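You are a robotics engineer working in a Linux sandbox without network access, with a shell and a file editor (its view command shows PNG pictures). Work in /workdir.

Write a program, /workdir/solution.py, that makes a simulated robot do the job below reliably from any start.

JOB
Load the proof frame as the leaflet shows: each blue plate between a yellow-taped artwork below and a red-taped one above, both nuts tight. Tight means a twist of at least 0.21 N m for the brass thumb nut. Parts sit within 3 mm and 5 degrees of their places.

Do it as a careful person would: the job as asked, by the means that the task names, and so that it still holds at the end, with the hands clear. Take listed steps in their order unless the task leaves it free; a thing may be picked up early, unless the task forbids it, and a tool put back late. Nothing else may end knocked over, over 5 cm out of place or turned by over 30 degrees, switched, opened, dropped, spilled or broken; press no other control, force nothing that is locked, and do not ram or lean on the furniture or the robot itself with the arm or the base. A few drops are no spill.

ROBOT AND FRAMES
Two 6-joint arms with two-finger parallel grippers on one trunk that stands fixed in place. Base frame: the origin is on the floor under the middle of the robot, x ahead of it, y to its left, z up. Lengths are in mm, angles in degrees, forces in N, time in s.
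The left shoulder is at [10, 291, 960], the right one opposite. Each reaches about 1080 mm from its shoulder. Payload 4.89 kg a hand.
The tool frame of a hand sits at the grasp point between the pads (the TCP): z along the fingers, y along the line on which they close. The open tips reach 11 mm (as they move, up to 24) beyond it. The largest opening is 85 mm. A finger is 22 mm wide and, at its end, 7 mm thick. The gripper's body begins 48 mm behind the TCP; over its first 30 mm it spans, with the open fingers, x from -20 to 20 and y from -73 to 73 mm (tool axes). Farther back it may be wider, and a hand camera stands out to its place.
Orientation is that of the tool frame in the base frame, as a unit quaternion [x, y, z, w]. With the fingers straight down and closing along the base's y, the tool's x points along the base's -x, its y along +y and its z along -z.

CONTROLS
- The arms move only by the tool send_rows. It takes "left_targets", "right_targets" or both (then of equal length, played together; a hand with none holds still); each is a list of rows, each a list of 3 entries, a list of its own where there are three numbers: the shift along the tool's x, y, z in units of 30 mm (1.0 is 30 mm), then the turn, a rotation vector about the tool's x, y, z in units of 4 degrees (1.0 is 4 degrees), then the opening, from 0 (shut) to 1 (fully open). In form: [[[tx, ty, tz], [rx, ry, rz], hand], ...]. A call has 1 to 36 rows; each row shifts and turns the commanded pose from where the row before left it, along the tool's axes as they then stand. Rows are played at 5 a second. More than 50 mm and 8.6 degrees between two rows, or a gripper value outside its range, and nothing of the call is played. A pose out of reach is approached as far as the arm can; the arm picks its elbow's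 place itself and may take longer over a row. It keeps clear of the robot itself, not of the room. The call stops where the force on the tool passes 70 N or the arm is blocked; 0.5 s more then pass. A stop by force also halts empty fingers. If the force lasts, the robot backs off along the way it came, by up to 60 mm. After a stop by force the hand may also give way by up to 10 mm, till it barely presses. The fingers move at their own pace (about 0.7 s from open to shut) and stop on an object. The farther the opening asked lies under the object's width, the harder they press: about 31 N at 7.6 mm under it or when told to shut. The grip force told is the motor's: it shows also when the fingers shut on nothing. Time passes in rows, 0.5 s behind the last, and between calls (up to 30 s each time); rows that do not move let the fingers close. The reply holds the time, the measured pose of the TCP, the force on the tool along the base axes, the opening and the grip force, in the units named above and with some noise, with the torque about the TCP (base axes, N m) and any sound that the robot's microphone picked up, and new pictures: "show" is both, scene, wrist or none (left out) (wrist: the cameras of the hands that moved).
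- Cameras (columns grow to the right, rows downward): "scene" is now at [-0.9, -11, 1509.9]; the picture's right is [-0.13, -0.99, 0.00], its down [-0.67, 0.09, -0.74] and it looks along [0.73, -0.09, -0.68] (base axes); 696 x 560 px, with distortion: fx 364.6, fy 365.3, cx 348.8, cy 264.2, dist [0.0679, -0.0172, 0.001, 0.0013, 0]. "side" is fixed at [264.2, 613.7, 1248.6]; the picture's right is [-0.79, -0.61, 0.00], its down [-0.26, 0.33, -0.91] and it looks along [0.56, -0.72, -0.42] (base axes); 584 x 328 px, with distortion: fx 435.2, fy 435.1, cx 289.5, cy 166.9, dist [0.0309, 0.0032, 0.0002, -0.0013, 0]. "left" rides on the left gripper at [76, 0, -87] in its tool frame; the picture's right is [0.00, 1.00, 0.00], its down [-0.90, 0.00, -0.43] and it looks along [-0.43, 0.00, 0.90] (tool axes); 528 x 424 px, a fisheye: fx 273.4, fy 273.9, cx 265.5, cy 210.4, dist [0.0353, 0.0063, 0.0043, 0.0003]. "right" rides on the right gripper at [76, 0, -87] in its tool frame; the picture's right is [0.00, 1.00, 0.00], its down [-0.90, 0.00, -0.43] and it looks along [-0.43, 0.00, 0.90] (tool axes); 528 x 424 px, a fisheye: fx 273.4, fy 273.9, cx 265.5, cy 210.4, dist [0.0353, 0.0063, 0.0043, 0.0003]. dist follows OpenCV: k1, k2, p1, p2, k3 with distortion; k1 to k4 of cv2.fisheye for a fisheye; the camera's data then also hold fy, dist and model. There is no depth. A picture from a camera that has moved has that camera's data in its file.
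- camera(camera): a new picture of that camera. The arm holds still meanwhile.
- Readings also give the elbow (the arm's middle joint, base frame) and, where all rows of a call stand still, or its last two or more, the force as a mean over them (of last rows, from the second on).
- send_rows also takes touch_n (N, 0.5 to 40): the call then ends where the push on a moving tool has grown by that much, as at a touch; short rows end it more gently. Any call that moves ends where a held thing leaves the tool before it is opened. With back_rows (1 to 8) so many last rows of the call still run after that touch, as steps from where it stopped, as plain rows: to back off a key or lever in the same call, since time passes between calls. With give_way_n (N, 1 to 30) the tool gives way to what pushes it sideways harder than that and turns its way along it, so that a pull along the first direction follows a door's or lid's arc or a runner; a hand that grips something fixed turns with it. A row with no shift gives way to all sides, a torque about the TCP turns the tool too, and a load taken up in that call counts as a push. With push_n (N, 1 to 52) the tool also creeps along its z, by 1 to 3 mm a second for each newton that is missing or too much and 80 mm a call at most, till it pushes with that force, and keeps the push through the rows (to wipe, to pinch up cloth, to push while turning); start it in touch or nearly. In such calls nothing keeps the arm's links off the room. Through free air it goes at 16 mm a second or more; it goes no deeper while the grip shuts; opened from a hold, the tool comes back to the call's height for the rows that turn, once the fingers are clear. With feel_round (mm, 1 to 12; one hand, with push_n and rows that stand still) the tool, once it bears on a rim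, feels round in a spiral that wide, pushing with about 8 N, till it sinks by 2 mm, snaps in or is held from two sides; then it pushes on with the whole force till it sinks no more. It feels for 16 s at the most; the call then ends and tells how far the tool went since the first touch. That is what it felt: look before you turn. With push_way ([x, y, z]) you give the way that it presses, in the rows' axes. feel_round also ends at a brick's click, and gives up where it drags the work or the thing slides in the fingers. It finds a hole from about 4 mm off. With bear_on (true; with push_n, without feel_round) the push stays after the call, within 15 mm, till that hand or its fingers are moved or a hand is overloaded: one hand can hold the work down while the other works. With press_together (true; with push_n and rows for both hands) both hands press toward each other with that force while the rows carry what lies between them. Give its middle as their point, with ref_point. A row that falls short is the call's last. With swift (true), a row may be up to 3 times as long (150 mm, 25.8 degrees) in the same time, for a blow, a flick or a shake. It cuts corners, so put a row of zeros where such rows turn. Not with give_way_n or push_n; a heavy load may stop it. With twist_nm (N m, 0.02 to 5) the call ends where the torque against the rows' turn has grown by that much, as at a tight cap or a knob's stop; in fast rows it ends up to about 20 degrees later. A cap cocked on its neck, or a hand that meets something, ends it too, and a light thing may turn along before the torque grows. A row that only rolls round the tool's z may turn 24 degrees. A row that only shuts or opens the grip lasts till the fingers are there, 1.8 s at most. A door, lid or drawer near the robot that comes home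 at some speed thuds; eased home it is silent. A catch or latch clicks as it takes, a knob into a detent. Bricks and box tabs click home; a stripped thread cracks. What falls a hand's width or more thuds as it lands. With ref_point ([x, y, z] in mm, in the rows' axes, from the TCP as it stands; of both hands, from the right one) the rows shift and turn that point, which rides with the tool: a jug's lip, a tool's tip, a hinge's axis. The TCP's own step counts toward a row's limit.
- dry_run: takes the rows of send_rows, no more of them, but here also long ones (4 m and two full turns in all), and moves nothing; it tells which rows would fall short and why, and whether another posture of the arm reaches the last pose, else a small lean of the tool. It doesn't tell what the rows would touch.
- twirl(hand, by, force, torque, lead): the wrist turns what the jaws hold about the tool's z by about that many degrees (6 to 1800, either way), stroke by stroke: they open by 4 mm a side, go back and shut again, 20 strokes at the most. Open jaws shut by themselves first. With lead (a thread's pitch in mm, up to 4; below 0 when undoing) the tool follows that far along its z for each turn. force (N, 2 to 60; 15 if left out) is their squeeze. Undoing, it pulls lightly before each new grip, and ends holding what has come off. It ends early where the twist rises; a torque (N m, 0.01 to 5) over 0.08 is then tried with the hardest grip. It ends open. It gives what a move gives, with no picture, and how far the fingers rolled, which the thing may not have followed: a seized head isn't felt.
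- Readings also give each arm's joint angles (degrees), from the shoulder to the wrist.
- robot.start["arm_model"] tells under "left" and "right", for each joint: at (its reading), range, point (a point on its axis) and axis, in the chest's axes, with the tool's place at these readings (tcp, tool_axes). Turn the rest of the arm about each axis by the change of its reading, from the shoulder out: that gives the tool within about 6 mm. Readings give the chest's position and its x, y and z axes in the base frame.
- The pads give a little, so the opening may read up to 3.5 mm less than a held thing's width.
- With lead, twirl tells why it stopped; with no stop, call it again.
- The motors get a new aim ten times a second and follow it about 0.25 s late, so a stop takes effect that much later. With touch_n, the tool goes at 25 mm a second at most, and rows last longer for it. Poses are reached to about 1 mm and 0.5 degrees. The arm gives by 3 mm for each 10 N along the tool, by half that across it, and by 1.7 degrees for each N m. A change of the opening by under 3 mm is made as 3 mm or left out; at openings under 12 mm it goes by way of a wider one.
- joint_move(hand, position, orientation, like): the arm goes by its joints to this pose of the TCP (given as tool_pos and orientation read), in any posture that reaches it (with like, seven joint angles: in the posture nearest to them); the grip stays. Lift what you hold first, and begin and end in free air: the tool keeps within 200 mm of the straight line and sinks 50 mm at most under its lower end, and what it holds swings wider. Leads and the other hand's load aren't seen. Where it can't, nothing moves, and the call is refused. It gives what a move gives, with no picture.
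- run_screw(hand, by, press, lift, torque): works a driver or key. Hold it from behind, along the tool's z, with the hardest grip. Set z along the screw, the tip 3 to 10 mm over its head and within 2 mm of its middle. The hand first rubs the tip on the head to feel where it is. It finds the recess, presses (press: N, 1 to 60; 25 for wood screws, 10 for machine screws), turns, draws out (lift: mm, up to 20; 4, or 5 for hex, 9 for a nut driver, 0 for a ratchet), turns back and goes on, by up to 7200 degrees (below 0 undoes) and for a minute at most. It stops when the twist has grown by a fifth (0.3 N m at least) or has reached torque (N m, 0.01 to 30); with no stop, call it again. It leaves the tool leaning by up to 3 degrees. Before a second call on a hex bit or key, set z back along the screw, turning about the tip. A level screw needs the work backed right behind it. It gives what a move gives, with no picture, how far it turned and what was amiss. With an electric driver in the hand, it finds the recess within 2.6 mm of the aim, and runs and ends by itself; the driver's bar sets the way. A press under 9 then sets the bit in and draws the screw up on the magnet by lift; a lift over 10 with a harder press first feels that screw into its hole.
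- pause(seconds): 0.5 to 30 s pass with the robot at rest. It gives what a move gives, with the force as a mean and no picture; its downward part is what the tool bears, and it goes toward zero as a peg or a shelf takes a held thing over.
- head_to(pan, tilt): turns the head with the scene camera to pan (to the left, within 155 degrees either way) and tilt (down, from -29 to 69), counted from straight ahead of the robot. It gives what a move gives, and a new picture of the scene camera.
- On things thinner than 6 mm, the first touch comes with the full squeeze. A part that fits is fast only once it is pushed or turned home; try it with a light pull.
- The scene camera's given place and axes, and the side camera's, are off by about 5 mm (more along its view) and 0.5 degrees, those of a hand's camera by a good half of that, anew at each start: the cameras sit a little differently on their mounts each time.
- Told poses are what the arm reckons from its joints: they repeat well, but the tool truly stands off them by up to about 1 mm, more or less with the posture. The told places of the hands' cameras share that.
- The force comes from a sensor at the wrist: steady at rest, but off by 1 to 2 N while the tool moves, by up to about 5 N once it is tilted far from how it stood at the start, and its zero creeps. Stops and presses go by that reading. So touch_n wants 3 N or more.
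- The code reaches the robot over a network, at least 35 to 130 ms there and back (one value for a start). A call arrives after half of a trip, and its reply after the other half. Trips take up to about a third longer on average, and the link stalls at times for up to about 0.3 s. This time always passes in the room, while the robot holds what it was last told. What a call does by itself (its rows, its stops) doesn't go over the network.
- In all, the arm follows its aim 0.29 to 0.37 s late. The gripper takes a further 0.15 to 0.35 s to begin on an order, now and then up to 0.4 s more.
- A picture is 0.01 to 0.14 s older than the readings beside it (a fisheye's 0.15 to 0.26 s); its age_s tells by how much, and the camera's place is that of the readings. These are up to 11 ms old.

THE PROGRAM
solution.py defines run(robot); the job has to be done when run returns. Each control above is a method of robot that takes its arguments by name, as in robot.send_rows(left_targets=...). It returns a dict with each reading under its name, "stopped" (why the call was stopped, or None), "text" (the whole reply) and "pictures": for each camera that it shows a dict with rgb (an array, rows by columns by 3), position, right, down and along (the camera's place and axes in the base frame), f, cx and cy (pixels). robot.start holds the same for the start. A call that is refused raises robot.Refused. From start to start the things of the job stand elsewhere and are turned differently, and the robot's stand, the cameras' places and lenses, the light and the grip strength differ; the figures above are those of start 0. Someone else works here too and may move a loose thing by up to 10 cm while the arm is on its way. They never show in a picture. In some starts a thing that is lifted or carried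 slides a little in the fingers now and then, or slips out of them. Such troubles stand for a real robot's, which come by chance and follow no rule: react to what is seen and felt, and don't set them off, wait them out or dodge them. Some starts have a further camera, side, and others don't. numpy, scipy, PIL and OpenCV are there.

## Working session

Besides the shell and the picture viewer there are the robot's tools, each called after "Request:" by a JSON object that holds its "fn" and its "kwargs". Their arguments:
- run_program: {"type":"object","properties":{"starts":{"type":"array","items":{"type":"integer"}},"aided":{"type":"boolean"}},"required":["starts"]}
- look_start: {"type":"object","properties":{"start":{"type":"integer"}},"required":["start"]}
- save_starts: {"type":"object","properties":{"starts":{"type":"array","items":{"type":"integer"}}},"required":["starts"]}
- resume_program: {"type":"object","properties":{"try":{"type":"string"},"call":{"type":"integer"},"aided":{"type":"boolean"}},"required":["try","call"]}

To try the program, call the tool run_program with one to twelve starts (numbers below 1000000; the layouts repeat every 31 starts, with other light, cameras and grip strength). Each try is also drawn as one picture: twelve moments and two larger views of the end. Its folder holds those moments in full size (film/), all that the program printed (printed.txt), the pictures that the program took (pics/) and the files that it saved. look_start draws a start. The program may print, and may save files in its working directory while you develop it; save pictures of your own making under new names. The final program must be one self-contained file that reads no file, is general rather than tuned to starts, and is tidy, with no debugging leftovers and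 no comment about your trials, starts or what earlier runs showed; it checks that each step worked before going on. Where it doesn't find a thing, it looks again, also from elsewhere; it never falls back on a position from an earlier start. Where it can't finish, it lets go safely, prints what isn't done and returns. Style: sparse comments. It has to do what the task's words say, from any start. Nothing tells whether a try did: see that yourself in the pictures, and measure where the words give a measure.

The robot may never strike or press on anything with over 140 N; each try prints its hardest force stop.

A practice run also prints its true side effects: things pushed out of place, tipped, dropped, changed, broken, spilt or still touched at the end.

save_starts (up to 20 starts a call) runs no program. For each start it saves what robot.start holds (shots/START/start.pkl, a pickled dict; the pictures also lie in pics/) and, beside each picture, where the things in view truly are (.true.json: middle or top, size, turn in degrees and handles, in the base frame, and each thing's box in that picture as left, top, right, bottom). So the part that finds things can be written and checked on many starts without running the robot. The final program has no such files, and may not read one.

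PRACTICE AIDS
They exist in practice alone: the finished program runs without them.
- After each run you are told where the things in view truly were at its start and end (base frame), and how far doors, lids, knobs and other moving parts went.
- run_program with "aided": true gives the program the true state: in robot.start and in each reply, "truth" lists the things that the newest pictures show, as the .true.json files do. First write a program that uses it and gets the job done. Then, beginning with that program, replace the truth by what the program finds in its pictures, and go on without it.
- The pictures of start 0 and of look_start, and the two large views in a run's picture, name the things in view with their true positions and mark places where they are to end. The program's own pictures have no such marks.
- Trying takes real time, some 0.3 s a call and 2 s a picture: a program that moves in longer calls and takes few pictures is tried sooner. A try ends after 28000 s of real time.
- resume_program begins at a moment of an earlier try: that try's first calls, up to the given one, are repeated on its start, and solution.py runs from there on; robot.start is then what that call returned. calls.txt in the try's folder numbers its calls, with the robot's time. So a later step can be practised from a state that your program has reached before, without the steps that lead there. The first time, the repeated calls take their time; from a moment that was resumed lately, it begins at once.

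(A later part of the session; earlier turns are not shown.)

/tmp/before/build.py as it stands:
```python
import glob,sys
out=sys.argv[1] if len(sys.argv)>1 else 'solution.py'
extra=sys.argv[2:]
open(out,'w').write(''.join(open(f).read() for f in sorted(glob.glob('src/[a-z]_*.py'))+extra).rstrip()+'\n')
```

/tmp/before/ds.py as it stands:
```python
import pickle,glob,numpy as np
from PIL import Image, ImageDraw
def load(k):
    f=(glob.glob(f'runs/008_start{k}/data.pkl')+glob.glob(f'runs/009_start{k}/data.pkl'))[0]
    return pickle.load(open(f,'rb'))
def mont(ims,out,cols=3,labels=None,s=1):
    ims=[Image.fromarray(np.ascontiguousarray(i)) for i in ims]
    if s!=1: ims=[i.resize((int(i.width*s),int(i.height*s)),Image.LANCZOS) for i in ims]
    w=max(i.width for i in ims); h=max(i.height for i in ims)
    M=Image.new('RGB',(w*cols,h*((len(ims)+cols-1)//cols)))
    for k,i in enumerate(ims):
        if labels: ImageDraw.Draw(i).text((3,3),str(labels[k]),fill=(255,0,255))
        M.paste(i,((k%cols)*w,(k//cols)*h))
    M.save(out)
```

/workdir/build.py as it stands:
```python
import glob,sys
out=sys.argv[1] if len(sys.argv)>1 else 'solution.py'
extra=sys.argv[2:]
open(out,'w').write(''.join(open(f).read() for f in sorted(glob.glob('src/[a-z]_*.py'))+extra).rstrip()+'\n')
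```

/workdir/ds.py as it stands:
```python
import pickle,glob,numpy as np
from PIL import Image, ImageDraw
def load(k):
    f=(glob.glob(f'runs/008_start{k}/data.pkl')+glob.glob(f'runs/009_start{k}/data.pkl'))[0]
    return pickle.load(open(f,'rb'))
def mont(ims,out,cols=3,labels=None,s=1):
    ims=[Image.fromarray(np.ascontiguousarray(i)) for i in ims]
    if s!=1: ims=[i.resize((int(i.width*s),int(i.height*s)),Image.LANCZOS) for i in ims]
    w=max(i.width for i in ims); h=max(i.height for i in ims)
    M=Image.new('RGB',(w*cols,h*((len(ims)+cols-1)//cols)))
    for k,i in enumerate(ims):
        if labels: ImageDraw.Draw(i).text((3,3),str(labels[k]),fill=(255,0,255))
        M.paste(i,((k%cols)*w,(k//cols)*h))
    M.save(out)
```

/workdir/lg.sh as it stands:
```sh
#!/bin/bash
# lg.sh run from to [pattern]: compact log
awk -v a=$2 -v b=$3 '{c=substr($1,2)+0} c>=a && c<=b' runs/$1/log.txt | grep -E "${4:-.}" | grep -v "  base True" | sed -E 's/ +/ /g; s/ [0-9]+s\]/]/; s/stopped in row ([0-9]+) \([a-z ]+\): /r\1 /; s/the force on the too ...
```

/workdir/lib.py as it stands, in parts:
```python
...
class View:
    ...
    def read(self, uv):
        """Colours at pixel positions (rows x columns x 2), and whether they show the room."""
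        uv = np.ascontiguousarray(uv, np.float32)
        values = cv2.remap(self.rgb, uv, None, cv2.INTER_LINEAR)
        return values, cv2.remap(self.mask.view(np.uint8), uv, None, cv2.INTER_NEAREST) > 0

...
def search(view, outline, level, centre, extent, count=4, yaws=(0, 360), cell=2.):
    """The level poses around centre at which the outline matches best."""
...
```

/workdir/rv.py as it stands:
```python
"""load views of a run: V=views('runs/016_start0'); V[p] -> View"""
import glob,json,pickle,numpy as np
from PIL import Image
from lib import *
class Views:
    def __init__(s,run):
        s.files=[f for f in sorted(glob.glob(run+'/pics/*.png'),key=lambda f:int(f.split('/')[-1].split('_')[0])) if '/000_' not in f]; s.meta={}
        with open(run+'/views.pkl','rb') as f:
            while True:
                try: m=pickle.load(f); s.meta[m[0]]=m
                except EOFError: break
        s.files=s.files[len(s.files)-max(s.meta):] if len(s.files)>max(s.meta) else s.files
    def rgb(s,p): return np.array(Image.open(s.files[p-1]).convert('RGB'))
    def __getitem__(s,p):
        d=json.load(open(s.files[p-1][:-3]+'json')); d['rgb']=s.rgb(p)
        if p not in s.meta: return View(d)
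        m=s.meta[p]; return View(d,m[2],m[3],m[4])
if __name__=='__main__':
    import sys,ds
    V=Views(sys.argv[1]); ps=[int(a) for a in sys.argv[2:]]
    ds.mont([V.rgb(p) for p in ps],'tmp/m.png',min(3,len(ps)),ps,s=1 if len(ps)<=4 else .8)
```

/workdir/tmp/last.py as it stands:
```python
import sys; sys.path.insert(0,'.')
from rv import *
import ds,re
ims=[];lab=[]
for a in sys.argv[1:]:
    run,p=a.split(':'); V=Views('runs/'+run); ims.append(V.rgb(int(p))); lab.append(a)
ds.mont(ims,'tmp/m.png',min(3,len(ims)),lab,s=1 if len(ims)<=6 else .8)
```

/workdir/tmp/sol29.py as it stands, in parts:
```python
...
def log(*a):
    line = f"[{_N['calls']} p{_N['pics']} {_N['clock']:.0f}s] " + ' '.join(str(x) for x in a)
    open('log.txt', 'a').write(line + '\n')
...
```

Request:
{"fn": "run_program", "kwargs": {"starts": [310,311,312,313,315,316,317,319,320,322,323,324]}}

```text
start 310: the program ran to its end; ended at 428 s after 188 calls; force stops 0; side effects: none; picture: runs/082_start310/film.png
truly, at the start (base frame, mm): proof frame base middle [812.0, -187.0, 771.0], turned -85.0 degrees; yellow-taped lower artwork middle [696.0, 200.0, 755.0], turned -92.0 degrees; red-taped upper artwork middle [925.0, 184.0, 755.0], turned -91.0 degrees; small blue test plate middle [812.0, 167.0, 754.0], turned -94.0 degrees; register pin middle [700.0, 27.0, 757.0], turned -90.0 degrees; register pin middle [700.0, -18.0, 757.0], turned -90.0 degrees; yellow-taped lower artwork middle [908.0, -485.0, 755.0], turned -89.0 degrees; red-taped upper artwork middle [821.0, -502.0, 755.0], turned -88.0 degrees; small blue test plate middle [723.0, -485.0, 754.0], turned -90.0 degrees; register pin middle [700.0, -63.0, 757.0], turned -90.0 degrees; register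 pin middle [700.0, -108.0, 757.0], turned -90.0 degrees; orange light meter middle [658.0, -408.0, 750.0], turned -165.0 degrees; clear pressure lid middle [940.0, -150.0, 758.0], turned -90.0 degrees; brass thumb nut middle [680.0, -185.0, 747.0], turned 160.0 degrees; brass thumb nut middle [686.0, -337.0, 747.0], turned -113.0 degrees
truly, at the end (base frame, mm): proof frame base middle [812.0, -187.0, 771.0], turned -85.0 degrees; yellow-taped lower artwork middle [696.0, 200.0, 755.0], turned -92.0 degrees; red-taped upper artwork middle [925.0, 184.0, 755.0], turned -91.0 degrees; small blue test plate middle [812.0, 167.0, 754.0], turned -94.0 degrees; register pin middle [814.0, -30.0, 770.0], turned -175.0 degrees; register pin middle [825.0, -151.0, 770.0], turned -25.0 degrees; yellow-taped lower artwork middle [908.0, -485.0, 755.0], turned -89.0 degrees; red-taped upper artwork middle [821.0, -502.0, 755.0], turned -88.0 degrees; small blue test plate middle [723.0, -485.0, 754.0], turned -90.0 degrees; register pin middle [831.0, -220.0, 770.0], turned -130.0 degrees; register pin middle [842.0, -341.0, 770.0], turned -10.0 degrees; orange light meter middle [812.0, -186.0, 763.0], turned 140.0 degrees; clear pressure lid middle [940.0, -150.0, 758.0], turned -90.0 degrees; brass thumb nut middle [680.0, -185.0, 747.0], turned 160.0 degrees; brass thumb nut middle [686.0, -337.0, 747.0], turned -113.0 degrees; red mesh tin middle [755.0, 690.0, 749.0], turned -90.0 degrees
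Trying again: dropped
The frame is loaded and both nuts are tight.

start 311: the program ran to its end; ended at 766 s after 327 calls; force stops 0; side effects: none; picture: runs/082_start311/film.png
truly, at the start (base frame, mm): proof frame base middle [811.0, -115.0, 771.0], turned 88.0 degrees; yellow-taped lower artwork middle [672.0, 204.0, 755.0], turned -87.0 degrees; red-taped upper artwork middle [905.0, 185.0, 755.0], turned -90.0 degrees; small blue test plate middle [813.0, 206.0, 754.0], turned -90.0 degrees; register pin middle [700.0, 27.0, 757.0], turned -90.0 degrees; register pin middle [700.0, -18.0, 757.0], turned -90.0 degrees; yellow-taped lower artwork middle [894.0, -501.0, 755.0], turned -85.0 degrees; red-taped upper artwork middle [805.0, -485.0, 755.0], turned -90.0 degrees; small blue test plate middle [725.0, -466.0, 754.0], turned -92.0 degrees; register pin middle [700.0, -63.0, 757.0], turned -90.0 degrees; register pin middle [700.0, -108.0, 757.0], turned -90.0 degrees; orange light meter middle [649.0, -81.0, 750.0], turned -91.0 degrees; clear pressure lid middle [940.0, -150.0, 758.0], turned -90.0 degrees; brass thumb nut middle [674.0, -280.0, 747.0], turned -61.0 degrees; brass thumb nut middle [708.0, -357.0, 747.0], turned -88.0 degrees
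truly, at the end (base frame, mm): proof frame base middle [811.0, -115.0, 771.0], turned 88.0 degrees; yellow-taped lower artwork middle [672.0, 204.0, 755.0], turned -87.0 degrees; red-taped upper artwork middle [905.0, 185.0, 755.0], turned -90.0 degrees; small blue test plate middle [813.0, 206.0, 754.0], turned -90.0 degrees; register pin middle [801.0, 42.0, 770.0], turned 28.0 degrees; register pin middle [796.0, -80.0, 770.0], turned -122.0 degrees; yellow-taped lower artwork middle [894.0, -501.0, 755.0], turned -85.0 degrees; red-taped upper artwork middle [805.0, -485.0, 755.0], turned -90.0 degrees; small blue test plate middle [725.0, -466.0, 754.0], turned -92.0 degrees; register pin middle [794.0, -148.0, 770.0], turned -47.0 degrees; register pin middle [789.0, -270.0, 770.0], turned -2.0 degrees; orange light meter middle [811.0, -115.0, 763.0], turned -3.0 degrees; clear pressure lid middle [940.0, -150.0, 758.0], turned -90.0 degrees; brass thumb nut middle [674.0, -280.0, 747.0], turned -61.0 degrees; brass thumb nut middle [708.0, -357.0, 747.0], turned -88.0 degrees; red mesh tin middle [755.0, 690.0, 749.0], turned -90.0 degrees
Trying again: dropped
Trying again: dropped
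The frame is loaded and both nuts are tight.

start 312: the program ran to its end; ended at 1395 s after 542 calls; force stops 0; side effects: none; picture: runs/082_start312/film.png
truly, at the start (base frame, mm): proof frame base middle [834.0, -142.0, 771.0], turned -91.0 degrees; yellow-taped lower artwork middle [689.0, 252.0, 755.0], turned -97.0 degrees; red-taped upper artwork middle [924.0, 215.0, 755.0], turned -88.0 degrees; small blue test plate middle [822.0, 218.0, 754.0], turned -96.0 degrees; register pin middle [700.0, 77.0, 757.0], turned -90.0 degrees; register pin middle [700.0, 32.0, 757.0], turned -90.0 degrees; yellow-taped lower artwork middle [891.0, -434.0, 755.0], turned -90.0 degrees; red-taped upper artwork middle [809.0, -457.0, 755.0], turned -90.0 degrees; small blue test plate middle [695.0, -455.0, 754.0], turned -92.0 degrees; register pin middle [700.0, -13.0, 757.0], turned -90.0 degrees; register pin middle [700.0, -58.0, 757.0], turned -90.0 degrees; orange light meter middle [735.0, -112.0, 750.0], turned 49.0 degrees; clear pressure lid middle [940.0, -100.0, 758.0], turned -90.0 degrees; brass thumb nut middle [668.0, -158.0, 747.0], turned 167.0 degrees; brass thumb nut middle [735.0, -201.0, 747.0], turned -79.0 degrees
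truly, at the end (base frame, mm): proof frame base middle [834.0, -142.0, 771.0], turned -91.0 degrees; yellow-taped lower artwork middle [689.0, 252.0, 755.0], turned -97.0 degrees; red-taped upper artwork middle [924.0, 215.0, 755.0], turned -88.0 degrees; small blue test plate middle [822.0, 218.0, 754.0], turned -96.0 degrees; register pin middle [850.0, -108.0, 770.0], turned 118.0 degrees; register pin middle [852.0, 14.0, 770.0], turned 75.0 degrees; yellow-taped lower artwork middle [891.0, -434.0, 755.0], turned -90.0 degrees; red-taped upper artwork middle [809.0, -457.0, 755.0], turned -90.0 degrees; small blue test plate middle [695.0, -455.0, 754.0], turned -92.0 degrees; register pin middle [850.0, -176.0, 770.0], turned 44.0 degrees; register pin middle [848.0, -298.0, 770.0], turned -46.0 degrees; orange light meter middle [834.0, -142.0, 763.0], turned 137.0 degrees; clear pressure lid middle [940.0, -100.0, 758.0], turned -90.0 degrees; brass thumb nut middle [668.0, -158.0, 747.0], turned 167.0 degrees; brass thumb nut middle [735.0, -201.0, 747.0], turned -79.0 degrees
Trying again: dropped
Trying again: dropped
Trying again: dropped
Trying again: dropped
The frame is loaded and both nuts are tight.

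start 313: the program ran to its end; ended at 551 s after 249 calls; force stops 0; side effects: none; picture: runs/082_start313/film.png
truly, at the start (base frame, mm): proof frame base middle [833.0, -79.0, 771.0], turned -93.0 degrees; yellow-taped lower artwork middle [695.0, 176.0, 753.0], turned -86.0 degrees; red-taped upper artwork middle [1019.0, 221.0, 741.0], turned -125.0 degrees; small blue test plate middle [805.0, 247.0, 754.0], turned -89.0 degrees; register pin middle [700.0, 77.0, 757.0], turned -90.0 degrees; register pin middle [700.0, 32.0, 757.0], turned -90.0 degrees; yellow-taped lower artwork middle [933.0, -449.0, 755.0], turned -81.0 degrees; red-taped upper artwork middle [824.0, -378.0, 753.0], turned -87.0 degrees; small blue test plate middle [666.0, -448.0, 754.0], turned -91.0 degrees; register pin middle [700.0, -13.0, 757.0], turned -90.0 degrees; register pin middle [700.0, -58.0, 757.0], turned -90.0 degrees; orange light meter middle [660.0, -17.0, 750.0], turned 157.0 degrees; clear pressure lid middle [940.0, -100.0, 758.0], turned -90.0 degrees; brass thumb nut middle [655.0, -86.0, 747.0], turned -79.0 degrees; brass thumb nut middle [673.0, -284.0, 747.0], turned 84.0 degrees
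truly, at the end (base frame, mm): proof frame base middle [833.0, -79.0, 771.0], turned -93.0 degrees; yellow-taped lower artwork middle [695.0, 176.0, 753.0], turned -86.0 degrees; red-taped upper artwork middle [1019.0, 221.0, 741.0], turned -125.0 degrees; small blue test plate middle [805.0, 247.0, 754.0], turned -89.0 degrees; register pin middle [858.0, 75.0, 770.0], turned -3.0 degrees; register pin middle [850.0, -46.0, 770.0], turned -48.0 degrees; yellow-taped lower artwork middle [933.0, -449.0, 755.0], turned -81.0 degrees; red-taped upper artwork middle [824.0, -378.0, 753.0], turned -87.0 degrees; small blue test plate middle [666.0, -448.0, 754.0], turned -91.0 degrees; register pin middle [847.0, -114.0, 770.0], turned -164.0 degrees; register pin middle [839.0, -236.0, 770.0], turned 86.0 degrees; orange light meter middle [832.0, -80.0, 763.0], turned -116.0 degrees; clear pressure lid middle [940.0, -100.0, 758.0], turned -90.0 degrees; brass thumb nut middle [655.0, -86.0, 747.0], turned -79.0 degrees; brass thumb nut middle [673.0, -284.0, 747.0], turned 84.0 degrees
Trying again: dropped
Trying again: dropped
The frame is loaded and both nuts are tight.

start 315: the program ran to its end; ended at 733 s after 294 calls; force stops 0; side effects: none; picture: runs/082_start315/film.png
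truly, at the start (base frame, mm): proof frame base middle [819.0, -193.0, 771.0], turned -94.0 degrees; yellow-taped lower artwork middle [698.0, 116.0, 755.0], turned -89.0 degrees; red-taped upper artwork middle [907.0, 118.0, 755.0], turned -88.0 degrees; small blue test plate middle [799.0, 120.0, 754.0], turned -93.0 degrees; register pin middle [700.0, -23.0, 757.0], turned -90.0 degrees; register pin middle [700.0, -68.0, 757.0], turned -90.0 degrees; yellow-taped lower artwork middle [909.0, -519.0, 755.0], turned -88.0 degrees; red-taped upper artwork middle [826.0, -516.0, 755.0], turned -86.0 degrees; small blue test plate middle [710.0, -522.0, 754.0], turned -89.0 degrees; register pin middle [700.0, -113.0, 757.0], turned -90.0 degrees; register pin middle [700.0, -158.0, 757.0], turned -90.0 degrees; orange light meter middle [696.0, -405.0, 750.0], turned 39.0 degrees; clear pressure lid middle [940.0, -200.0, 758.0], turned -90.0 degrees; brass thumb nut middle [689.0, -224.0, 747.0], turned -144.0 degrees; brass thumb nut middle [690.0, -317.0, 747.0], turned -166.0 degrees
truly, at the end (base frame, mm): proof frame base middle [819.0, -193.0, 771.0], turned -94.0 degrees; yellow-taped lower artwork middle [698.0, 116.0, 755.0], turned -89.0 degrees; red-taped upper artwork middle [907.0, 118.0, 755.0], turned -88.0 degrees; small blue test plate middle [799.0, 120.0, 754.0], turned -93.0 degrees; register pin middle [846.0, -39.0, 770.0], turned -4.0 degrees; register pin middle [837.0, -160.0, 770.0], turned -11.0 degrees; yellow-taped lower artwork middle [909.0, -519.0, 755.0], turned -88.0 degrees; red-taped upper artwork middle [826.0, -516.0, 755.0], turned -86.0 degrees; small blue test plate middle [710.0, -522.0, 754.0], turned -89.0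 degrees; register pin middle [833.0, -228.0, 770.0], turned -139.0 degrees; register pin middle [824.0, -350.0, 770.0], turned -49.0 degrees; orange light meter middle [819.0, -193.0, 763.0], turned 126.0 degrees; clear pressure lid middle [940.0, -200.0, 758.0], turned -90.0 degrees; brass thumb nut middle [689.0, -224.0, 747.0], turned -144.0 degrees; brass thumb nut middle [690.0, -317.0, 747.0], turned -166.0 degrees; red mesh tin middle [755.0, 640.0, 749.0], turned -90.0 degrees
Trying again: dropped
Trying again: dropped
The frame is loaded and both nuts are tight.

start 316: the program ran to its end; ended at 394 s after 165 calls; force stops 0; side effects: none; picture: runs/082_start316/film.png
truly, at the start (base frame, mm): proof frame base middle [868.0, -230.0, 771.0], turned -91.0 degrees; yellow-taped lower artwork middle [744.0, 150.0, 755.0], turned -95.0 degrees; red-taped upper artwork middle [955.0, 135.0, 755.0], turned -90.0 degrees; small blue test plate middle [845.0, 75.0, 752.0], turned -95.0 degrees; register pin middle [750.0, -23.0, 757.0], turned -90.0 degrees; register pin middle [750.0, -68.0, 757.0], turned -90.0 degrees; yellow-taped lower artwork middle [955.0, -535.0, 755.0], turned -90.0 degrees; red-taped upper artwork middle [880.0, -555.0, 755.0], turned -92.0 degrees; small blue test plate middle [740.0, -551.0, 754.0], turned -92.0 degrees; register pin middle [750.0, -113.0, 757.0], turned -90.0 degrees; register pin middle [750.0, -158.0, 757.0], turned -90.0 degrees; orange light meter middle [769.0, -235.0, 750.0], turned -79.0 degrees; clear pressure lid middle [990.0, -200.0, 758.0], turned -90.0 degrees; brass thumb nut middle [772.0, -300.0, 747.0], turned 63.0 degrees; brass thumb nut middle [725.0, -380.0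, 747.0], turned 154.0 degrees
truly, at the end (base frame, mm): proof frame base middle [868.0, -230.0, 771.0], turned -91.0 degrees; yellow-taped lower artwork middle [744.0, 150.0, 755.0], turned -95.0 degrees; red-taped upper artwork middle [955.0, 135.0, 755.0], turned -90.0 degrees; small blue test plate middle [845.0, 75.0, 752.0], turned -95.0 degrees; register pin middle [886.0, -74.0, 770.0], turned 0.0 degrees; register pin middle [884.0, -196.0, 770.0], turned -46.0 degrees; yellow-taped lower artwork middle [955.0, -535.0, 755.0], turned -90.0 degrees; red-taped upper artwork middle [880.0, -555.0, 755.0], turned -92.0 degrees; small blue test plate middle [740.0, -551.0, 754.0], turned -92.0 degrees; register pin middle [883.0, -264.0, 770.0], turned -150.0 degrees; register pin middle [882.0, -386.0, 770.0], turned 177.0 degrees; orange light meter middle [868.0, -229.0, 763.0], turned 10.0 degrees; clear pressure lid middle [990.0, -200.0, 758.0], turned -90.0 degrees; brass thumb nut middle [772.0, -300.0, 747.0], turned 63.0 degrees; brass thumb nut middle [725.0, -380.0, 747.0], turned 154.0 degrees
Trying again: dropped
Trying again: dropped
The frame is loaded and both nuts are tight.

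start 317: the program ran to its end; ended at 292 s after 128 calls; force stops 0; side effects: none; picture: runs/082_start317/film.png
truly, at the start (base frame, mm): proof frame base middle [814.0, -168.0, 771.0], turned -86.0 degrees; yellow-taped lower artwork middle [733.0, 172.0, 755.0], turned -90.0 degrees; red-taped upper artwork middle [959.0, 202.0, 751.0], turned -91.0 degrees; small blue test plate middle [805.0, 185.0, 754.0], turned -90.0 degrees; register pin middle [700.0, 27.0, 757.0], turned -90.0 degrees; register pin middle [700.0, -18.0, 757.0], turned -90.0 degrees; yellow-taped lower artwork middle [906.0, -469.0, 755.0], turned -93.0 degrees; red-taped upper artwork middle [805.0, -485.0, 755.0], turned -90.0 degrees; small blue test plate middle [727.0, -499.0, 754.0], turned -92.0 degrees; register pin middle [700.0, -63.0, 757.0], turned -90.0 degrees; register pin middle [700.0, -108.0, 757.0], turned -90.0 degrees; orange light meter middle [683.0, -338.0, 750.0], turned 155.0 degrees; clear pressure lid middle [940.0, -150.0, 758.0], turned -90.0 degrees; brass thumb nut middle [704.0, -245.0, 747.0], turned -107.0 degrees; brass thumb nut middle [707.0, -196.0, 747.0], turned -86.0 degrees
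truly, at the end (base frame, mm): proof frame base middle [814.0, -168.0, 771.0], turned -86.0 degrees; yellow-taped lower artwork middle [733.0, 172.0, 755.0], turned -90.0 degrees; red-taped upper artwork middle [959.0, 202.0, 751.0], turned -91.0 degrees; small blue test plate middle [805.0, 185.0, 754.0], turned -90.0 degrees; register pin middle [818.0, -12.0, 770.0], turned -161.0 degrees; register pin middle [827.0, -133.0, 770.0], turned -41.0 degrees; yellow-taped lower artwork middle [906.0, -469.0, 755.0], turned -93.0 degrees; red-taped upper artwork middle [805.0, -485.0, 755.0], turned -90.0 degrees; small blue test plate middle [727.0, -499.0, 754.0], turned -92.0 degrees; register pin middle [832.0, -201.0, 770.0], turned -131.0 degrees; register pin middle [841.0, -323.0, 770.0], turned -11.0 degrees; orange light meter middle [814.0, -168.0, 763.0], turned 70.0 degrees; clear pressure lid middle [940.0, -150.0, 758.0], turned -90.0 degrees; brass thumb nut middle [704.0, -245.0, 747.0], turned -107.0 degrees; brass thumb nut middle [707.0, -196.0, 747.0], turned -86.0 degrees; red mesh tin middle [755.0, 690.0, 749.0], turned -90.0 degrees
The frame is loaded and both nuts are tight.

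start 319: the program ran to its end; ended at 470 s after 207 calls; force stops 0; side effects: none; picture: runs/082_start319/film.png
truly, at the start (base frame, mm): proof frame base middle [882.0, -67.0, 771.0], turned -90.0 degrees; yellow-taped lower artwork middle [749.0, 254.0, 755.0], turned -88.0 degrees; red-taped upper artwork middle [955.0, 235.0, 755.0], turned -90.0 degrees; small blue test plate middle [870.0, 252.0, 754.0], turned -88.0 degrees; register pin middle [750.0, 77.0, 757.0], turned -90.0 degrees; register pin middle [750.0, 32.0, 757.0], turned -90.0 degrees; yellow-taped lower artwork middle [937.0, -449.0, 755.0], turned -87.0 degrees; red-taped upper artwork middle [856.0, -417.0, 755.0], turned -88.0 degrees; small blue test plate middle [778.0, -452.0, 754.0], turned -91.0 degrees; register pin middle [750.0, -13.0, 757.0], turned -90.0 degrees; register pin middle [750.0, -58.0, 757.0], turned -90.0 degrees; orange light meter middle [767.0, -207.0, 750.0], turned 79.0 degrees; clear pressure lid middle [990.0, -100.0, 758.0], turned -90.0 degrees; brass thumb nut middle [747.0, -102.0, 747.0], turned 62.0 degrees; brass thumb nut middle [714.0, -266.0, 747.0], turned -142.0 degrees
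truly, at the end (base frame, mm): proof frame base middle [882.0, -67.0, 771.0], turned -90.0 degrees; yellow-taped lower artwork middle [749.0, 254.0, 755.0], turned -88.0 degrees; red-taped upper artwork middle [955.0, 235.0, 755.0], turned -90.0 degrees; small blue test plate middle [870.0, 252.0, 754.0], turned -88.0 degrees; register pin middle [898.0, -33.0, 770.0], turned -45.0 degrees; register pin middle [898.0, 90.0, 770.0], turned -125.0 degrees; yellow-taped lower artwork middle [937.0, -449.0, 755.0], turned -87.0 degrees; red-taped upper artwork middle [856.0, -417.0, 755.0], turned -88.0 degrees; small blue test plate middle [778.0, -452.0, 754.0], turned -91.0 degrees; register pin middle [898.0, -100.0, 770.0], turned -135.0 degrees; orange light meter middle [881.0, -66.0, 763.0], turned -11.0 degrees; clear pressure lid middle [990.0, -100.0, 758.0], turned -90.0 degrees; brass thumb nut middle [747.0, -102.0, 747.0], turned 62.0 degrees; brass thumb nut middle [714.0, -266.0, 747.0], turned -142.0 degrees
Trying again: dropped
Trying again: dropped
The frame is loaded and both nuts are tight.

start 320: the program ran to its end; ended at 1180 s after 469 calls; force stops 0; side effects: none; picture: runs/082_start320/film.png
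truly, at the start (base frame, mm): proof frame base middle [826.0, -182.0, 771.0], turned -86.0 degrees; yellow-taped lower artwork middle [688.0, 167.0, 755.0], turned -88.0 degrees; red-taped upper artwork middle [922.0, 163.0, 755.0], turned -89.0 degrees; small blue test plate middle [783.0, 169.0, 754.0], turned -95.0 degrees; register pin middle [700.0, 27.0, 757.0], turned -90.0 degrees; register pin middle [700.0, -18.0, 757.0], turned -90.0 degrees; yellow-taped lower artwork middle [934.0, -501.0, 755.0], turned -89.0 degrees; red-taped upper artwork middle [805.0, -485.0, 755.0], turned -90.0 degrees; small blue test plate middle [675.0, -503.0, 754.0], turned -93.0 degrees; register pin middle [700.0, -63.0, 757.0], turned -90.0 degrees; register pin middle [700.0, -108.0, 757.0], turned -90.0 degrees; orange light meter middle [658.0, -129.0, 750.0], turned -145.0 degrees; clear pressure lid middle [940.0, -150.0, 758.0], turned -90.0 degrees; brass thumb nut middle [719.0, -202.0, 747.0], turned 141.0 degrees; brass thumb nut middle [704.0, -271.0, 747.0], turned 60.0 degrees
truly, at the end (base frame, mm): proof frame base middle [826.0, -182.0, 771.0], turned -86.0 degrees; yellow-taped lower artwork middle [688.0, 167.0, 755.0], turned -88.0 degrees; red-taped upper artwork middle [922.0, 163.0, 755.0], turned -89.0 degrees; small blue test plate middle [783.0, 169.0, 754.0], turned -95.0 degrees; register pin middle [832.0, -26.0, 770.0], turned -66.0 degrees; register pin middle [840.0, -148.0, 770.0], turned -37.0 degrees; yellow-taped lower artwork middle [934.0, -501.0, 755.0], turned -89.0 degrees; red-taped upper artwork middle [805.0, -485.0, 755.0], turned -90.0 degrees; small blue test plate middle [675.0, -503.0, 754.0], turned -93.0 degrees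; register pin middle [844.0, -216.0, 770.0], turned -131.0 degrees; register pin middle [853.0, -337.0, 770.0], turned 125.0 degrees; orange light meter middle [826.0, -183.0, 763.0], turned -153.0 degrees; clear pressure lid middle [940.0, -150.0, 758.0], turned -90.0 degrees; brass thumb nut middle [719.0, -202.0, 747.0], turned 141.0 degrees; brass thumb nut middle [704.0, -271.0, 747.0], turned 60.0 degrees; red mesh tin middle [755.0, 690.0, 749.0], turned -90.0 degrees
Trying again: the right arm stopped in row 5 (right hand): the held thing left the tool; the commanded pose is now the measured one
Trying again: dropped
Trying again: the right arm stopped in row 3 (right hand): the held thing left the tool; the commanded pose is now the measured one
Trying again: dropped
Trying again: dropped
The frame is loaded and both nuts are tight.

start 322: the program ran to its end; ended at 816 s after 359 calls; force stops 0; side effects: none; picture: runs/082_start322/film.png
truly, at the start (base frame, mm): proof frame base middle [833.0, -157.0, 771.0], turned -93.0 degrees; yellow-taped lower artwork middle [673.0, 198.0, 755.0], turned -82.0 degrees; red-taped upper artwork middle [904.0, 170.0, 755.0], turned -94.0 degrees; small blue test plate middle [817.0, 205.0, 754.0], turned -91.0 degrees; register pin middle [700.0, 27.0, 757.0], turned -90.0 degrees; register pin middle [700.0, -18.0, 757.0], turned -90.0 degrees; yellow-taped lower artwork middle [908.0, -501.0, 755.0], turned -91.0 degrees; red-taped upper artwork middle [807.0, -501.0, 755.0], turned -96.0 degrees; small blue test plate middle [676.0, -468.0, 754.0], turned -94.0 degrees; register pin middle [700.0, -63.0, 757.0], turned -90.0 degrees; register pin middle [700.0, -108.0, 757.0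], turned -90.0 degrees; orange light meter middle [693.0, -179.0, 750.0], turned 123.0 degrees; clear pressure lid middle [940.0, -150.0, 758.0], turned -90.0 degrees; brass thumb nut middle [710.0, -246.0, 747.0], turned -129.0 degrees; brass thumb nut middle [674.0, -326.0, 747.0], turned -87.0 degrees
truly, at the end (base frame, mm): proof frame base middle [833.0, -157.0, 771.0], turned -93.0 degrees; yellow-taped lower artwork middle [673.0, 198.0, 755.0], turned -82.0 degrees; red-taped upper artwork middle [904.0, 170.0, 755.0], turned -94.0 degrees; small blue test plate middle [817.0, 205.0, 754.0], turned -91.0 degrees; register pin middle [858.0, -2.0, 770.0], turned -3.0 degrees; register pin middle [851.0, -124.0, 770.0], turned 29.0 degrees; yellow-taped lower artwork middle [908.0, -501.0, 755.0], turned -91.0 degrees; red-taped upper artwork middle [807.0, -501.0, 755.0], turned -96.0 degrees; small blue test plate middle [676.0, -468.0, 754.0], turned -94.0 degrees; register pin middle [848.0, -192.0, 770.0], turned -93.0 degrees; register pin middle [841.0, -313.0, 770.0], turned 127.0 degrees; orange light meter middle [834.0, -157.0, 763.0], turned -150.0 degrees; clear pressure lid middle [940.0, -150.0, 758.0], turned -90.0 degrees; brass thumb nut middle [710.0, -246.0, 747.0], turned -129.0 degrees; brass thumb nut middle [674.0, -326.0, 747.0], turned -87.0 degrees; red mesh tin middle [755.0, 690.0, 749.0], turned -90.0 degrees
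Trying again: dropped
Trying again: the right arm stopped in row 9 (right hand): the held thing left the tool; the commanded pose is now the measured one
Trying again: dropped
The frame is loaded and both nuts are tight.

start 323: the program ran to its end; ended at 954 s after 378 calls; force stops 0; side effects: none; picture: runs/082_start323/film.png
truly, at the start (base frame, mm): proof frame base middle [823.0, -138.0, 771.0], turned -92.0 degrees; yellow-taped lower artwork middle [689.0, 206.0, 755.0], turned -89.0 degrees; red-taped upper artwork middle [893.0, 164.0, 755.0], turned -89.0 degrees; small blue test plate middle [811.0, 168.0, 754.0], turned -90.0 degrees; register pin middle [700.0, 27.0, 757.0], turned -90.0 degrees; register pin middle [700.0, -18.0, 757.0], turned -90.0 degrees; yellow-taped lower artwork middle [926.0, -503.0, 755.0], turned -92.0 degrees; red-taped upper artwork middle [821.0, -497.0, 755.0], turned -90.0 degrees; small blue test plate middle [691.0, -505.0, 754.0], turned -81.0 degrees; register pin middle [700.0, -63.0, 757.0], turned -90.0 degrees; register pin middle [700.0, -108.0, 757.0], turned -90.0 degrees; orange light meter middle [657.0, -237.0, 750.0], turned -58.0 degrees; clear pressure lid middle [940.0, -150.0, 758.0], turned -90.0 degrees; brass thumb nut middle [701.0, -163.0, 747.0], turned -46.0 degrees; brass thumb nut middle [726.0, -380.0, 747.0], turned -96.0 degrees
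truly, at the end (base frame, mm): proof frame base middle [823.0, -138.0, 771.0], turned -92.0 degrees; yellow-taped lower artwork middle [689.0, 206.0, 755.0], turned -89.0 degrees; red-taped upper artwork middle [893.0, 164.0, 755.0], turned -89.0 degrees; small blue test plate middle [811.0, 168.0, 754.0], turned -90.0 degrees; register pin middle [845.0, 17.0, 770.0], turned -17.0 degrees; register pin middle [840.0, -104.0, 770.0], turned -47.0 degrees; yellow-taped lower artwork middle [926.0, -503.0, 755.0], turned -92.0 degrees; red-taped upper artwork middle [821.0, -497.0, 755.0], turned -90.0 degrees; small blue test plate middle [691.0, -505.0, 754.0], turned -81.0 degrees; register pin middle [837.0, -173.0, 770.0], turned -122.0 degrees; register pin middle [832.0, -295.0, 770.0], turned -3.0 degrees; orange light meter middle [823.0, -138.0, 763.0], turned 30.0 degrees; clear pressure lid middle [940.0, -150.0, 758.0], turned -90.0 degrees; brass thumb nut middle [701.0, -163.0, 747.0], turned -46.0 degrees; brass thumb nut middle [726.0, -380.0, 747.0], turned -96.0 degrees; red mesh tin middle [755.0, 690.0, 749.0], turned -90.0 degrees
Trying again: dropped
Trying again: dropped
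The frame is loaded and both nuts are tight.

start 324: the program ran to its end; ended at 926 s after 357 calls; force stops 0; side effects: none; picture: runs/082_start324/film.png
truly, at the start (base frame, mm): proof frame base middle [832.0, -174.0, 771.0], turned -93.0 degrees; yellow-taped lower artwork middle [671.0, 116.0, 755.0], turned -83.0 degrees; red-taped upper artwork middle [905.0, 135.0, 755.0], turned -90.0 degrees; small blue test plate middle [824.0, 150.0, 754.0], turned -89.0 degrees; register pin middle [700.0, -23.0, 757.0], turned -90.0 degrees; register pin middle [700.0, -68.0, 757.0], turned -90.0 degrees; yellow-taped lower artwork middle [880.0, -557.0, 755.0], turned -89.0 degrees; red-taped upper artwork middle [805.0, -535.0, 755.0], turned -90.0 degrees; small blue test plate middle [667.0, -511.0, 754.0], turned -95.0 degrees; register pin middle [700.0, -113.0, 757.0], turned -90.0 degrees; register pin middle [700.0, -158.0, 757.0], turned -90.0 degrees; orange light meter middle [656.0, -182.0, 750.0], turned -22.0 degrees; clear pressure lid middle [940.0, -200.0, 758.0], turned -90.0 degrees; brass thumb nut middle [739.0, -322.0, 747.0], turned 17.0 degrees; brass thumb nut middle [682.0, -390.0, 747.0], turned 136.0 degrees
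truly, at the end (base frame, mm): proof frame base middle [832.0, -174.0, 771.0], turned -93.0 degrees; yellow-taped lower artwork middle [671.0, 116.0, 755.0], turned -83.0 degrees; red-taped upper artwork middle [905.0, 135.0, 755.0], turned -90.0 degrees; small blue test plate middle [824.0, 150.0, 754.0], turned -89.0 degrees; register pin middle [856.0, -19.0, 770.0], turned -3.0 degrees; register pin middle [850.0, -141.0, 770.0], turned -4.0 degrees; yellow-taped lower artwork middle [880.0, -557.0, 755.0], turned -89.0 degrees; red-taped upper artwork middle [805.0, -535.0, 755.0], turned -90.0 degrees; small blue test plate middle [667.0, -511.0, 754.0], turned -95.0 degrees; register pin middle [847.0, -209.0, 770.0], turned -137.0 degrees; register pin middle [840.0, -331.0, 770.0], turned 116.0 degrees; orange light meter middle [833.0, -174.0, 763.0], turned 65.0 degrees; clear pressure lid middle [940.0, -200.0, 758.0], turned -90.0 degrees; brass thumb nut middle [739.0, -322.0, 747.0], turned 17.0 degrees; brass thumb nut middle [682.0, -390.0, 747.0], turned 136.0 degrees; red mesh tin middle [755.0, 640.0, 749.0], turned -90.0 degrees
Trying again: dropped
Trying again: dropped
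The frame is loaded and both nuts are tight.
```

```bash
cd /workdir; W=150 ./lg.sh 082_start319 0 999 'lies_right|INJ|TROUBLE|look_round|insert'; sed -E 's/ \| /\n   /g' tmp/tp_after2.txt | grep -E '^[0-9]|FAIL|\[' | cut -c1-200 | grep -v '^[0-9]* meter [RL]$' | head -40; wc -l tmp/tp_after2.txt; python - <<'E'
import glob,re,collections
for f in sorted(glob.glob('runs/0[5-9]*/log.txt')):
    L=open(f).read().split('\n')
    if not any('survey' in l for l in L[:60]) or any('INJECTED' in l for l in L): continue
    held=None; sl=[]
    for i,l in enumerate(L):
        m=re.search(r'plan (\w+) ',l)
        if m: held=m[1]
        if 'TROUBLE' in l and ('left the tool' in l or 'slipped' in l): sl.append(held)
    out=open(f.replace('log','printed')).read().strip().split('\n')
    ok='both nuts' in out[-1]
    if [s for s in sl if s not in('pin',)] or not ok: print(f[5:-8],sl,'OK' if ok else 'FAIL '+' / '.join(out[-3:-1])[:150])
E
```

```text
[55 p21] insert True err [-0.6 -0.7 0.5] [0.4 0.2 0.1]
[58 p22] lies_right meter True [ 0 -1 0]
[70 p24] INJECTED DROP pin [ 798.9 -139.7 830.9]
[70 p24] TROUBLE dropped
[93 p30] insert True err [-3.4 -0.5 -3.5] [ 0.2 0 -0.2]
[96 p31] lies_right pin True [-3.5 -0.1 -3.5]
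[110 p34] insert True err [0.5 0.9 0.1] [ 0 -0.1 0.1]
[113 p35] lies_right pin True [-0.2 0.1 0.1]
[125 p37] INJECTED DROP pin [871.5 -32.9 832.7]
[125 p37] TROUBLE dropped
[161 p51] look_round pin True [848.7 -33 769 ] axis [ 0 0 10]
[173 p54] look_round pin True [848.2 -33 769 ] axis [ 0 0 10]
[185 p56] insert True err [ 0.2 1.3 -0.4] [-0.2 0 -0.1]
[188 p57] lies_right pin True [0 -0.1 -0.4]
[203 p60] insert True err [0.1 0.1 0.4] [-0.1 0.2 -0.1]
[206 p61] lies_right pin True [-0.2 0.1 0.4]
   yellow PUSHr[[ 987. -491.] -105->[ 987. -546.] -80] R58[y100 l-6,34 x-3 o70] R
   yellow PUSHr[[ 954. -507.] -101->[ 926. -507.] -101] R R
   blue R51[y92 l-1,20 x-11 o63] R
   red R relayL65[y108 l-9,29 x-1 o70]->[910. 185.] L
   yellow PUSHr[[ 951. -550.] -83->[ 923. -550.] -83] R R
   red R L64[y112 l-15,37 x6 o70]
   yellow PUSHr[[ 955. -493.] -85->[ 927. -493.] -85] R R
   red PUSHl[[1011.  189.] -96->[981. 206.] -80] relayL57[y100 l-2,9 x-55 o70]->[910. 185.] L R
   yellow PUSHr[[ 957. -503.] -95->[ 929. -503.] -95] R R
   red PUSHl[[1005.  191.] -120->[1028.  230.] -140] relayL69[y40 l-23,-19 x8 o70]->[910. 185.] L R
   blue R59[y91 l-0,25 x-1 o63] L
   red PUSHl[[1051.  215.] -98->[1051.  260.] -78] PUSHl[[1051.  260.] -78->[1034.  290.] -62] relayL72[y118 l-9,18 x-56 o70]->[945. 235.] L R
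   lid R75[y-88 l-8,-30 x6 o71]
   yellow R57[y92 l-1,20 x-9 o63] R
   yellow R PUSHr[[661. 150.] -88->[649. 128.] -88] relayR31[y-88 l-0,-0 x15 o70]->[700. 185.] R
   yellow R PUSHr[[661. 203.] -91->[666. 251.] -110] relayR36[y70 l-1,-2 x-14 o70]->[700. 185.] R
   red PUSHl[[988. 148.] -101->[1020.  204.] -72] relayL68[y108 l-11,33 x-10 o70]->[910. 185.] L R
   yellow PUSHr[[1015. -506.] -94->[ 980. -506.] -78] relayR66[y102 l-1,4 x-59 o70]->[ 910. -535.] R R
   blue R R51[y-92 l-0,-9 x18 o63]
12 tmp/tp_after2.txt
055_start69 ['pin', 'pin', 'nut'] OK
055_start74 ['nut'] OK
059_start101 [] FAIL Trying again: a register pin is nowhere in sight / Stopped: a register pin would not go into its seat
059_start104 [] FAIL Trying again: there is no safe way to take the red-taped artwork / Stopped: a red-taped artwork would not go into its seat
059_start106 [] FAIL Trying again: the grip missed the register pin / Stopped: a register pin would not go into its seat
059_start108 [] FAIL Trying again: there is no safe way to take the red-taped artwork / Stopped: a red-taped artwork would not go into its seat
059_start93 ['pin', 'blue', 'blue', 'lid'] OK
059_start95 [] FAIL Trying again: the grip missed the register pin / Stopped: a register pin would not go into its seat
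059_start97 ['pin'] FAIL Trying again: a register pin is nowhere in sight / Stopped: a register pin would not go into its seat
062_start125 [] FAIL Trying again: the holder of the pins is not where it was / Stopped: a register pin would not go into its seat
062_start127 ['yellow', 'lid', 'lid'] FAIL Trying again: the lid is not in its seat / Stopped: a lid would not go into its seat
062_start128 ['blue', 'red'] OK
062_start139 ['blue'] OK
064_start127 ['nut'] OK
064_start163 ['pin', 'red'] OK
065_start170 ['pin', 'pin', 'pin'] FAIL Trying again: something is in the way of the fingers / Stopped: a register pin would not go into its seat
065_start189 ['nut'] OK
066_start197 ['meter', 'red'] OK
066_start199 ['meter'] OK
071_start23 ['blue', 'lid'] OK
072_start30 ['nut'] OK
076_start232 ['pin'] FAIL Trying again: a register pin is nowhere in sight / Stopped: a register pin would not go into its seat
076_start233 ['pin', 'nut'] OK
076_start235 ['nut'] OK
076_start244 ['blue'] OK
079_start252 ['pin'] FAIL Trying again: there is no safe way to take the register pin / Stopped: a register pin would not go into its seat
079_start259 ['nut'] OK
079_start276 ['yellow'] OK
```

```bash
cd /workdir && W=200 ./lg.sh 082_start319 58 100 | grep -v -E "find (nut|yellow|blue|red)|refit (nut|yellow|blue|red)"; python tmp/last.py 082_start319:25 082_start319:27 082_start319:28 082_start319:29 082_start319:30 082_start319:31
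```

```text
[58 p22] refit meter [880.9 -66.3 754.1] y-89.8 t0 d [ 0 -1 0] [0 0 0] 0.79
[58 p22] lies_right meter True [ 0 -1 0]
[58 p22] == bring pin
[58 p22] plan pin [749.6 -58 741.6] y90.2 t0 -> right c19 [749.6 -58 784.6] y0 l[0 0] o25 hold[ 0 0 43] goal [ 898.5 -222.2 754.6] y-89.8 t0 end [ 898.5 -222.2 797.6] y-90 l[0 0]
[60 p23] refit holder [749.3 10.3 741.6] y90.4 t0 d [0.9 0 0 ] [0 0 0.1] 0.96
[60 p23] plan pin [749.8 -57.2 741.6] y90.4 t0 -> right c19 [749.8 -57.2 784.6] y0 l[0 0] o25 hold[ 0 0 43] goal [ 898.5 -222.2 754.6] y-89.8 t0 end [ 898.5 -222.2 797.6] y-90 l[0 0]
[65 p23] weight pin 0.7
[67 p24] took pin op 8 hold [-0.5 0 43.2]
[70 p24] INJECTED DROP pin [ 798.9 -139.7 830.9]
[70 p24] TROUBLE dropped
[70 p24] RECOVER
[74 p25] find base ['[881.5 -66.2 741.6] y-89.7 t0 s0.97', '[881.3 -40.1 741.6] y-89.7 t0 s0.66', '[881.6 -94.2 741.6] y-89.7 t0 s0.65', '[881.1 -12.7 741.6] y-89.7 t0 s0.57']
[74 p25] find_base [881.5 -66.2 741.6] y-89.7 t0.0
[76 p26] == bring pin
[76 p26] SWEEP ('pin',)
[78 p27] refit holder [749.6 10.6 741.6] y90.2 t0 d [ 0.2 -0.3 0 ] [ 0 0 -0.1] 0.97
[78 p27] count_pins 4
[78 p27] plan pin [749.9 -56.9 741.6] y90.2 t0 -> right c19 [749.9 -56.9 784.6] y0 l[0 0] o25 hold[ 0 0 43] goal [ 898.2 -222.1 754.6] y-89.7 t0 end [ 898.2 -222.1 797.6] y-90 l[0 0]
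[80 p28] refit holder [749.7 10.3 741.6] y90.3 t0 d [-0.2 -0.1 0 ] [0 0 0.1] 0.92
[80 p28] plan pin [750 -57.2 741.6] y90.3 t0 -> right c19 [750 -57.2 784.6] y0 l[0 0] o25 hold[ 0 0 43] goal [ 898.2 -222.1 754.6] y-89.7 t0 end [ 898.2 -222.1 797.6] y-90 l[0 0]
[85 p28] weight pin 1.2
[87 p29] took pin op 8 hold [ 0.1 0 43.3]
[92 p30] {'touch_n': 4.5} [898, -222.7, 802.2] F [-0.1, 0.5, 0.6] op 8 r16 touch
[93 p30] {'push_n': 9, 'feel_round': 3.5} [897.6, -218.8, 794.4] F [0.8, 0.5, 1.2] op 8 r6 it sank and bears again, or is held from two sides
[93 p30] insert True err [-3.4 -0.5 -3.5] [ 0.2 0 -0.2]
[96 p31] lies_right pin True [-3.5 -0.1 -3.5]
[96 p31] == bring pin
[96 p31] plan pin [749.8 -12.2 741.6] y90.3 t0 -> right c2 [749.8 -12.2 784.6] y0 l[0 0] o25 hold[ 0 0 43] goal [ 897.1 -100.2 754.6] y-44.6 t0 end [ 897.1 -100.2 797.6] y-45 l[0 0]
[98 p32] refit holder [749.9 10.6 741.6] y90.2 t0 d [ 0.2 -0.2 0 ] [ 0 0 -0.1] 0.95
[98 p32] plan pin [750 -11.9 741.6] y90.2 t0 -> right c2 [750 -11.9 784.6] y0 l[0 0] o25 hold[ 0 0 43] goal [ 897.1 -100.2 754.6] y-44.6 t0 end [ 897.1 -100.2 797.6] y-45 l[0 0]
```

View /workdir/tmp/m.png

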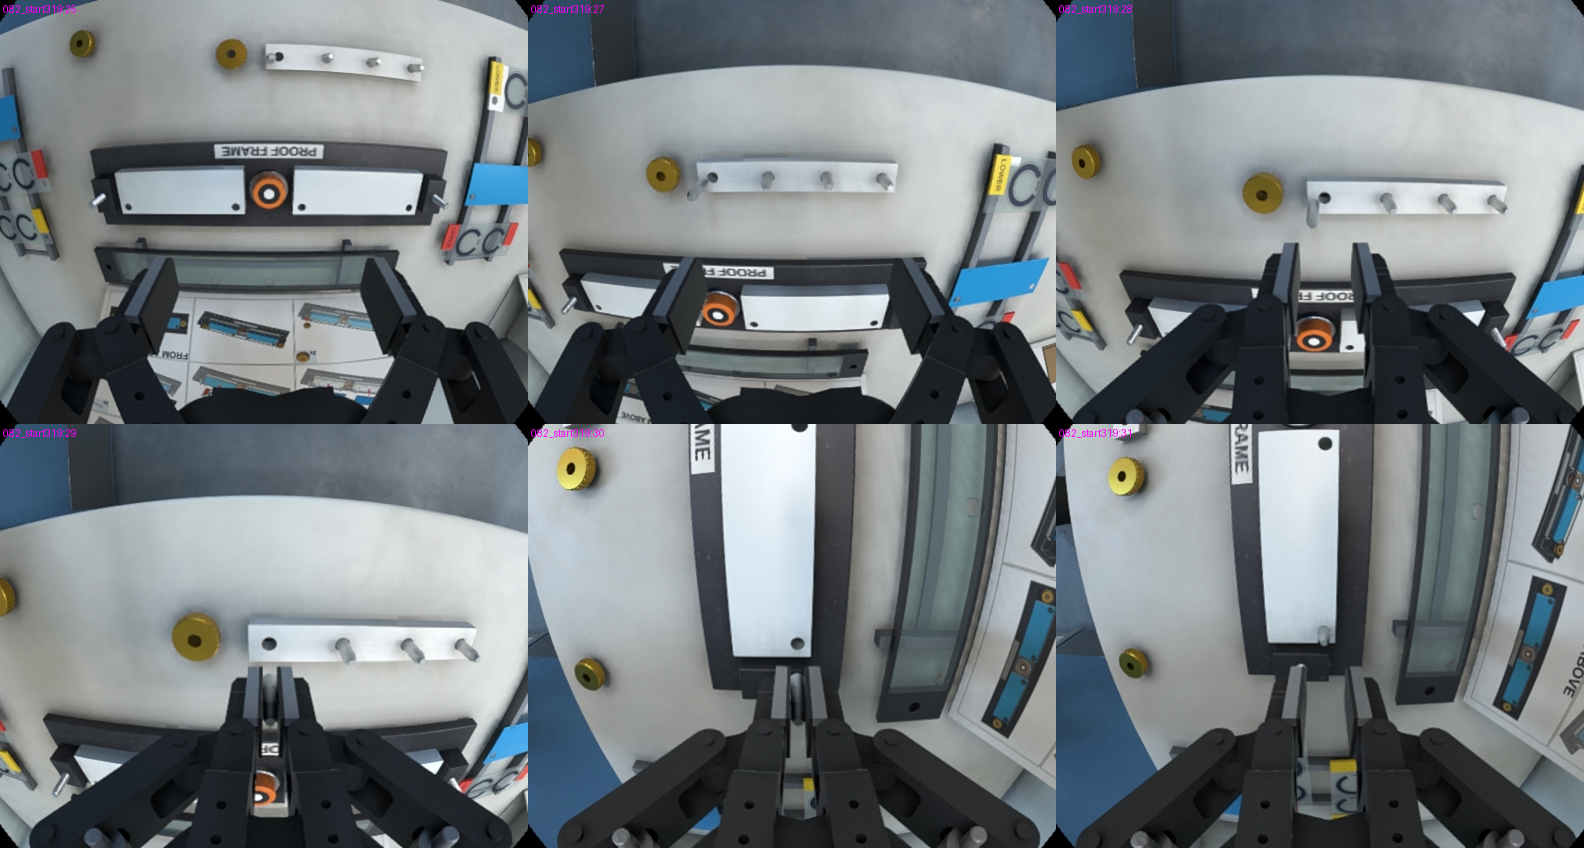

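```bash
cd /workdir && pkill -f t_plan.py; python build.py solution.py && awk 'length>120' solution.py; head -30 solution.py; python - <<'E'
import ast,re,collections
s=open('solution.py').read(); t=ast.parse(s)
names=collections.Counter(re.findall(r'[A-Za-z_]\w*',s))
for n in ast.walk(t):
    if isinstance(n,(ast.FunctionDef,ast.ClassDef)) and names[n.name]<2: print('unused',n.name)
    if isinstance(n,ast.Name) and isinstance(n.ctx,ast.Store) and names[n.id]<2: print('unused',n.id)
    if isinstance(n,ast.alias) and names[(n.asname or n.name).split('.')[-1]]<2: print('unused',n.name)
E
grep -n -E "open\(|pickle|print\(|truth|time\." solution.py; wc -l solution.py; cp solution.py old/solution_clean_083.py
```

```text
"""Loads the proof frame: meter, pins, artworks and plates, lid, thumb nuts."""
import collections
import contextlib
import copy
import functools
import heapq
import itertools
import math

import cv2
import numpy as np
from scipy import ndimage
from scipy.optimize import least_squares, nnls
from scipy.spatial.distance import cdist
from scipy.spatial.transform import Rotation

HANDS = ('left', 'right')
SIDE = {'left': 1, 'right': -1}
SHOULDER = {hand: np.array([60., 420. * SIDE[hand], 960.]) for hand in HANDS}
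BENCH = 740.
UP = np.array([0., 0., 1.])
DOWN = np.diag([-1., 1., -1.])


# ---------------------------------------------------------------- geometry

def turn(vector):
    return Rotation.from_rotvec(vector, degrees=True).as_matrix()


unused run
2104:                print(f'Trying again: {trouble}')
2203:        print(f'Stopped: {trouble}')
2206:    print('Not done: ' + ', '.join(to_do) if to_do else 'The frame is loaded and both nuts are tight.')
2206 solution.py
```

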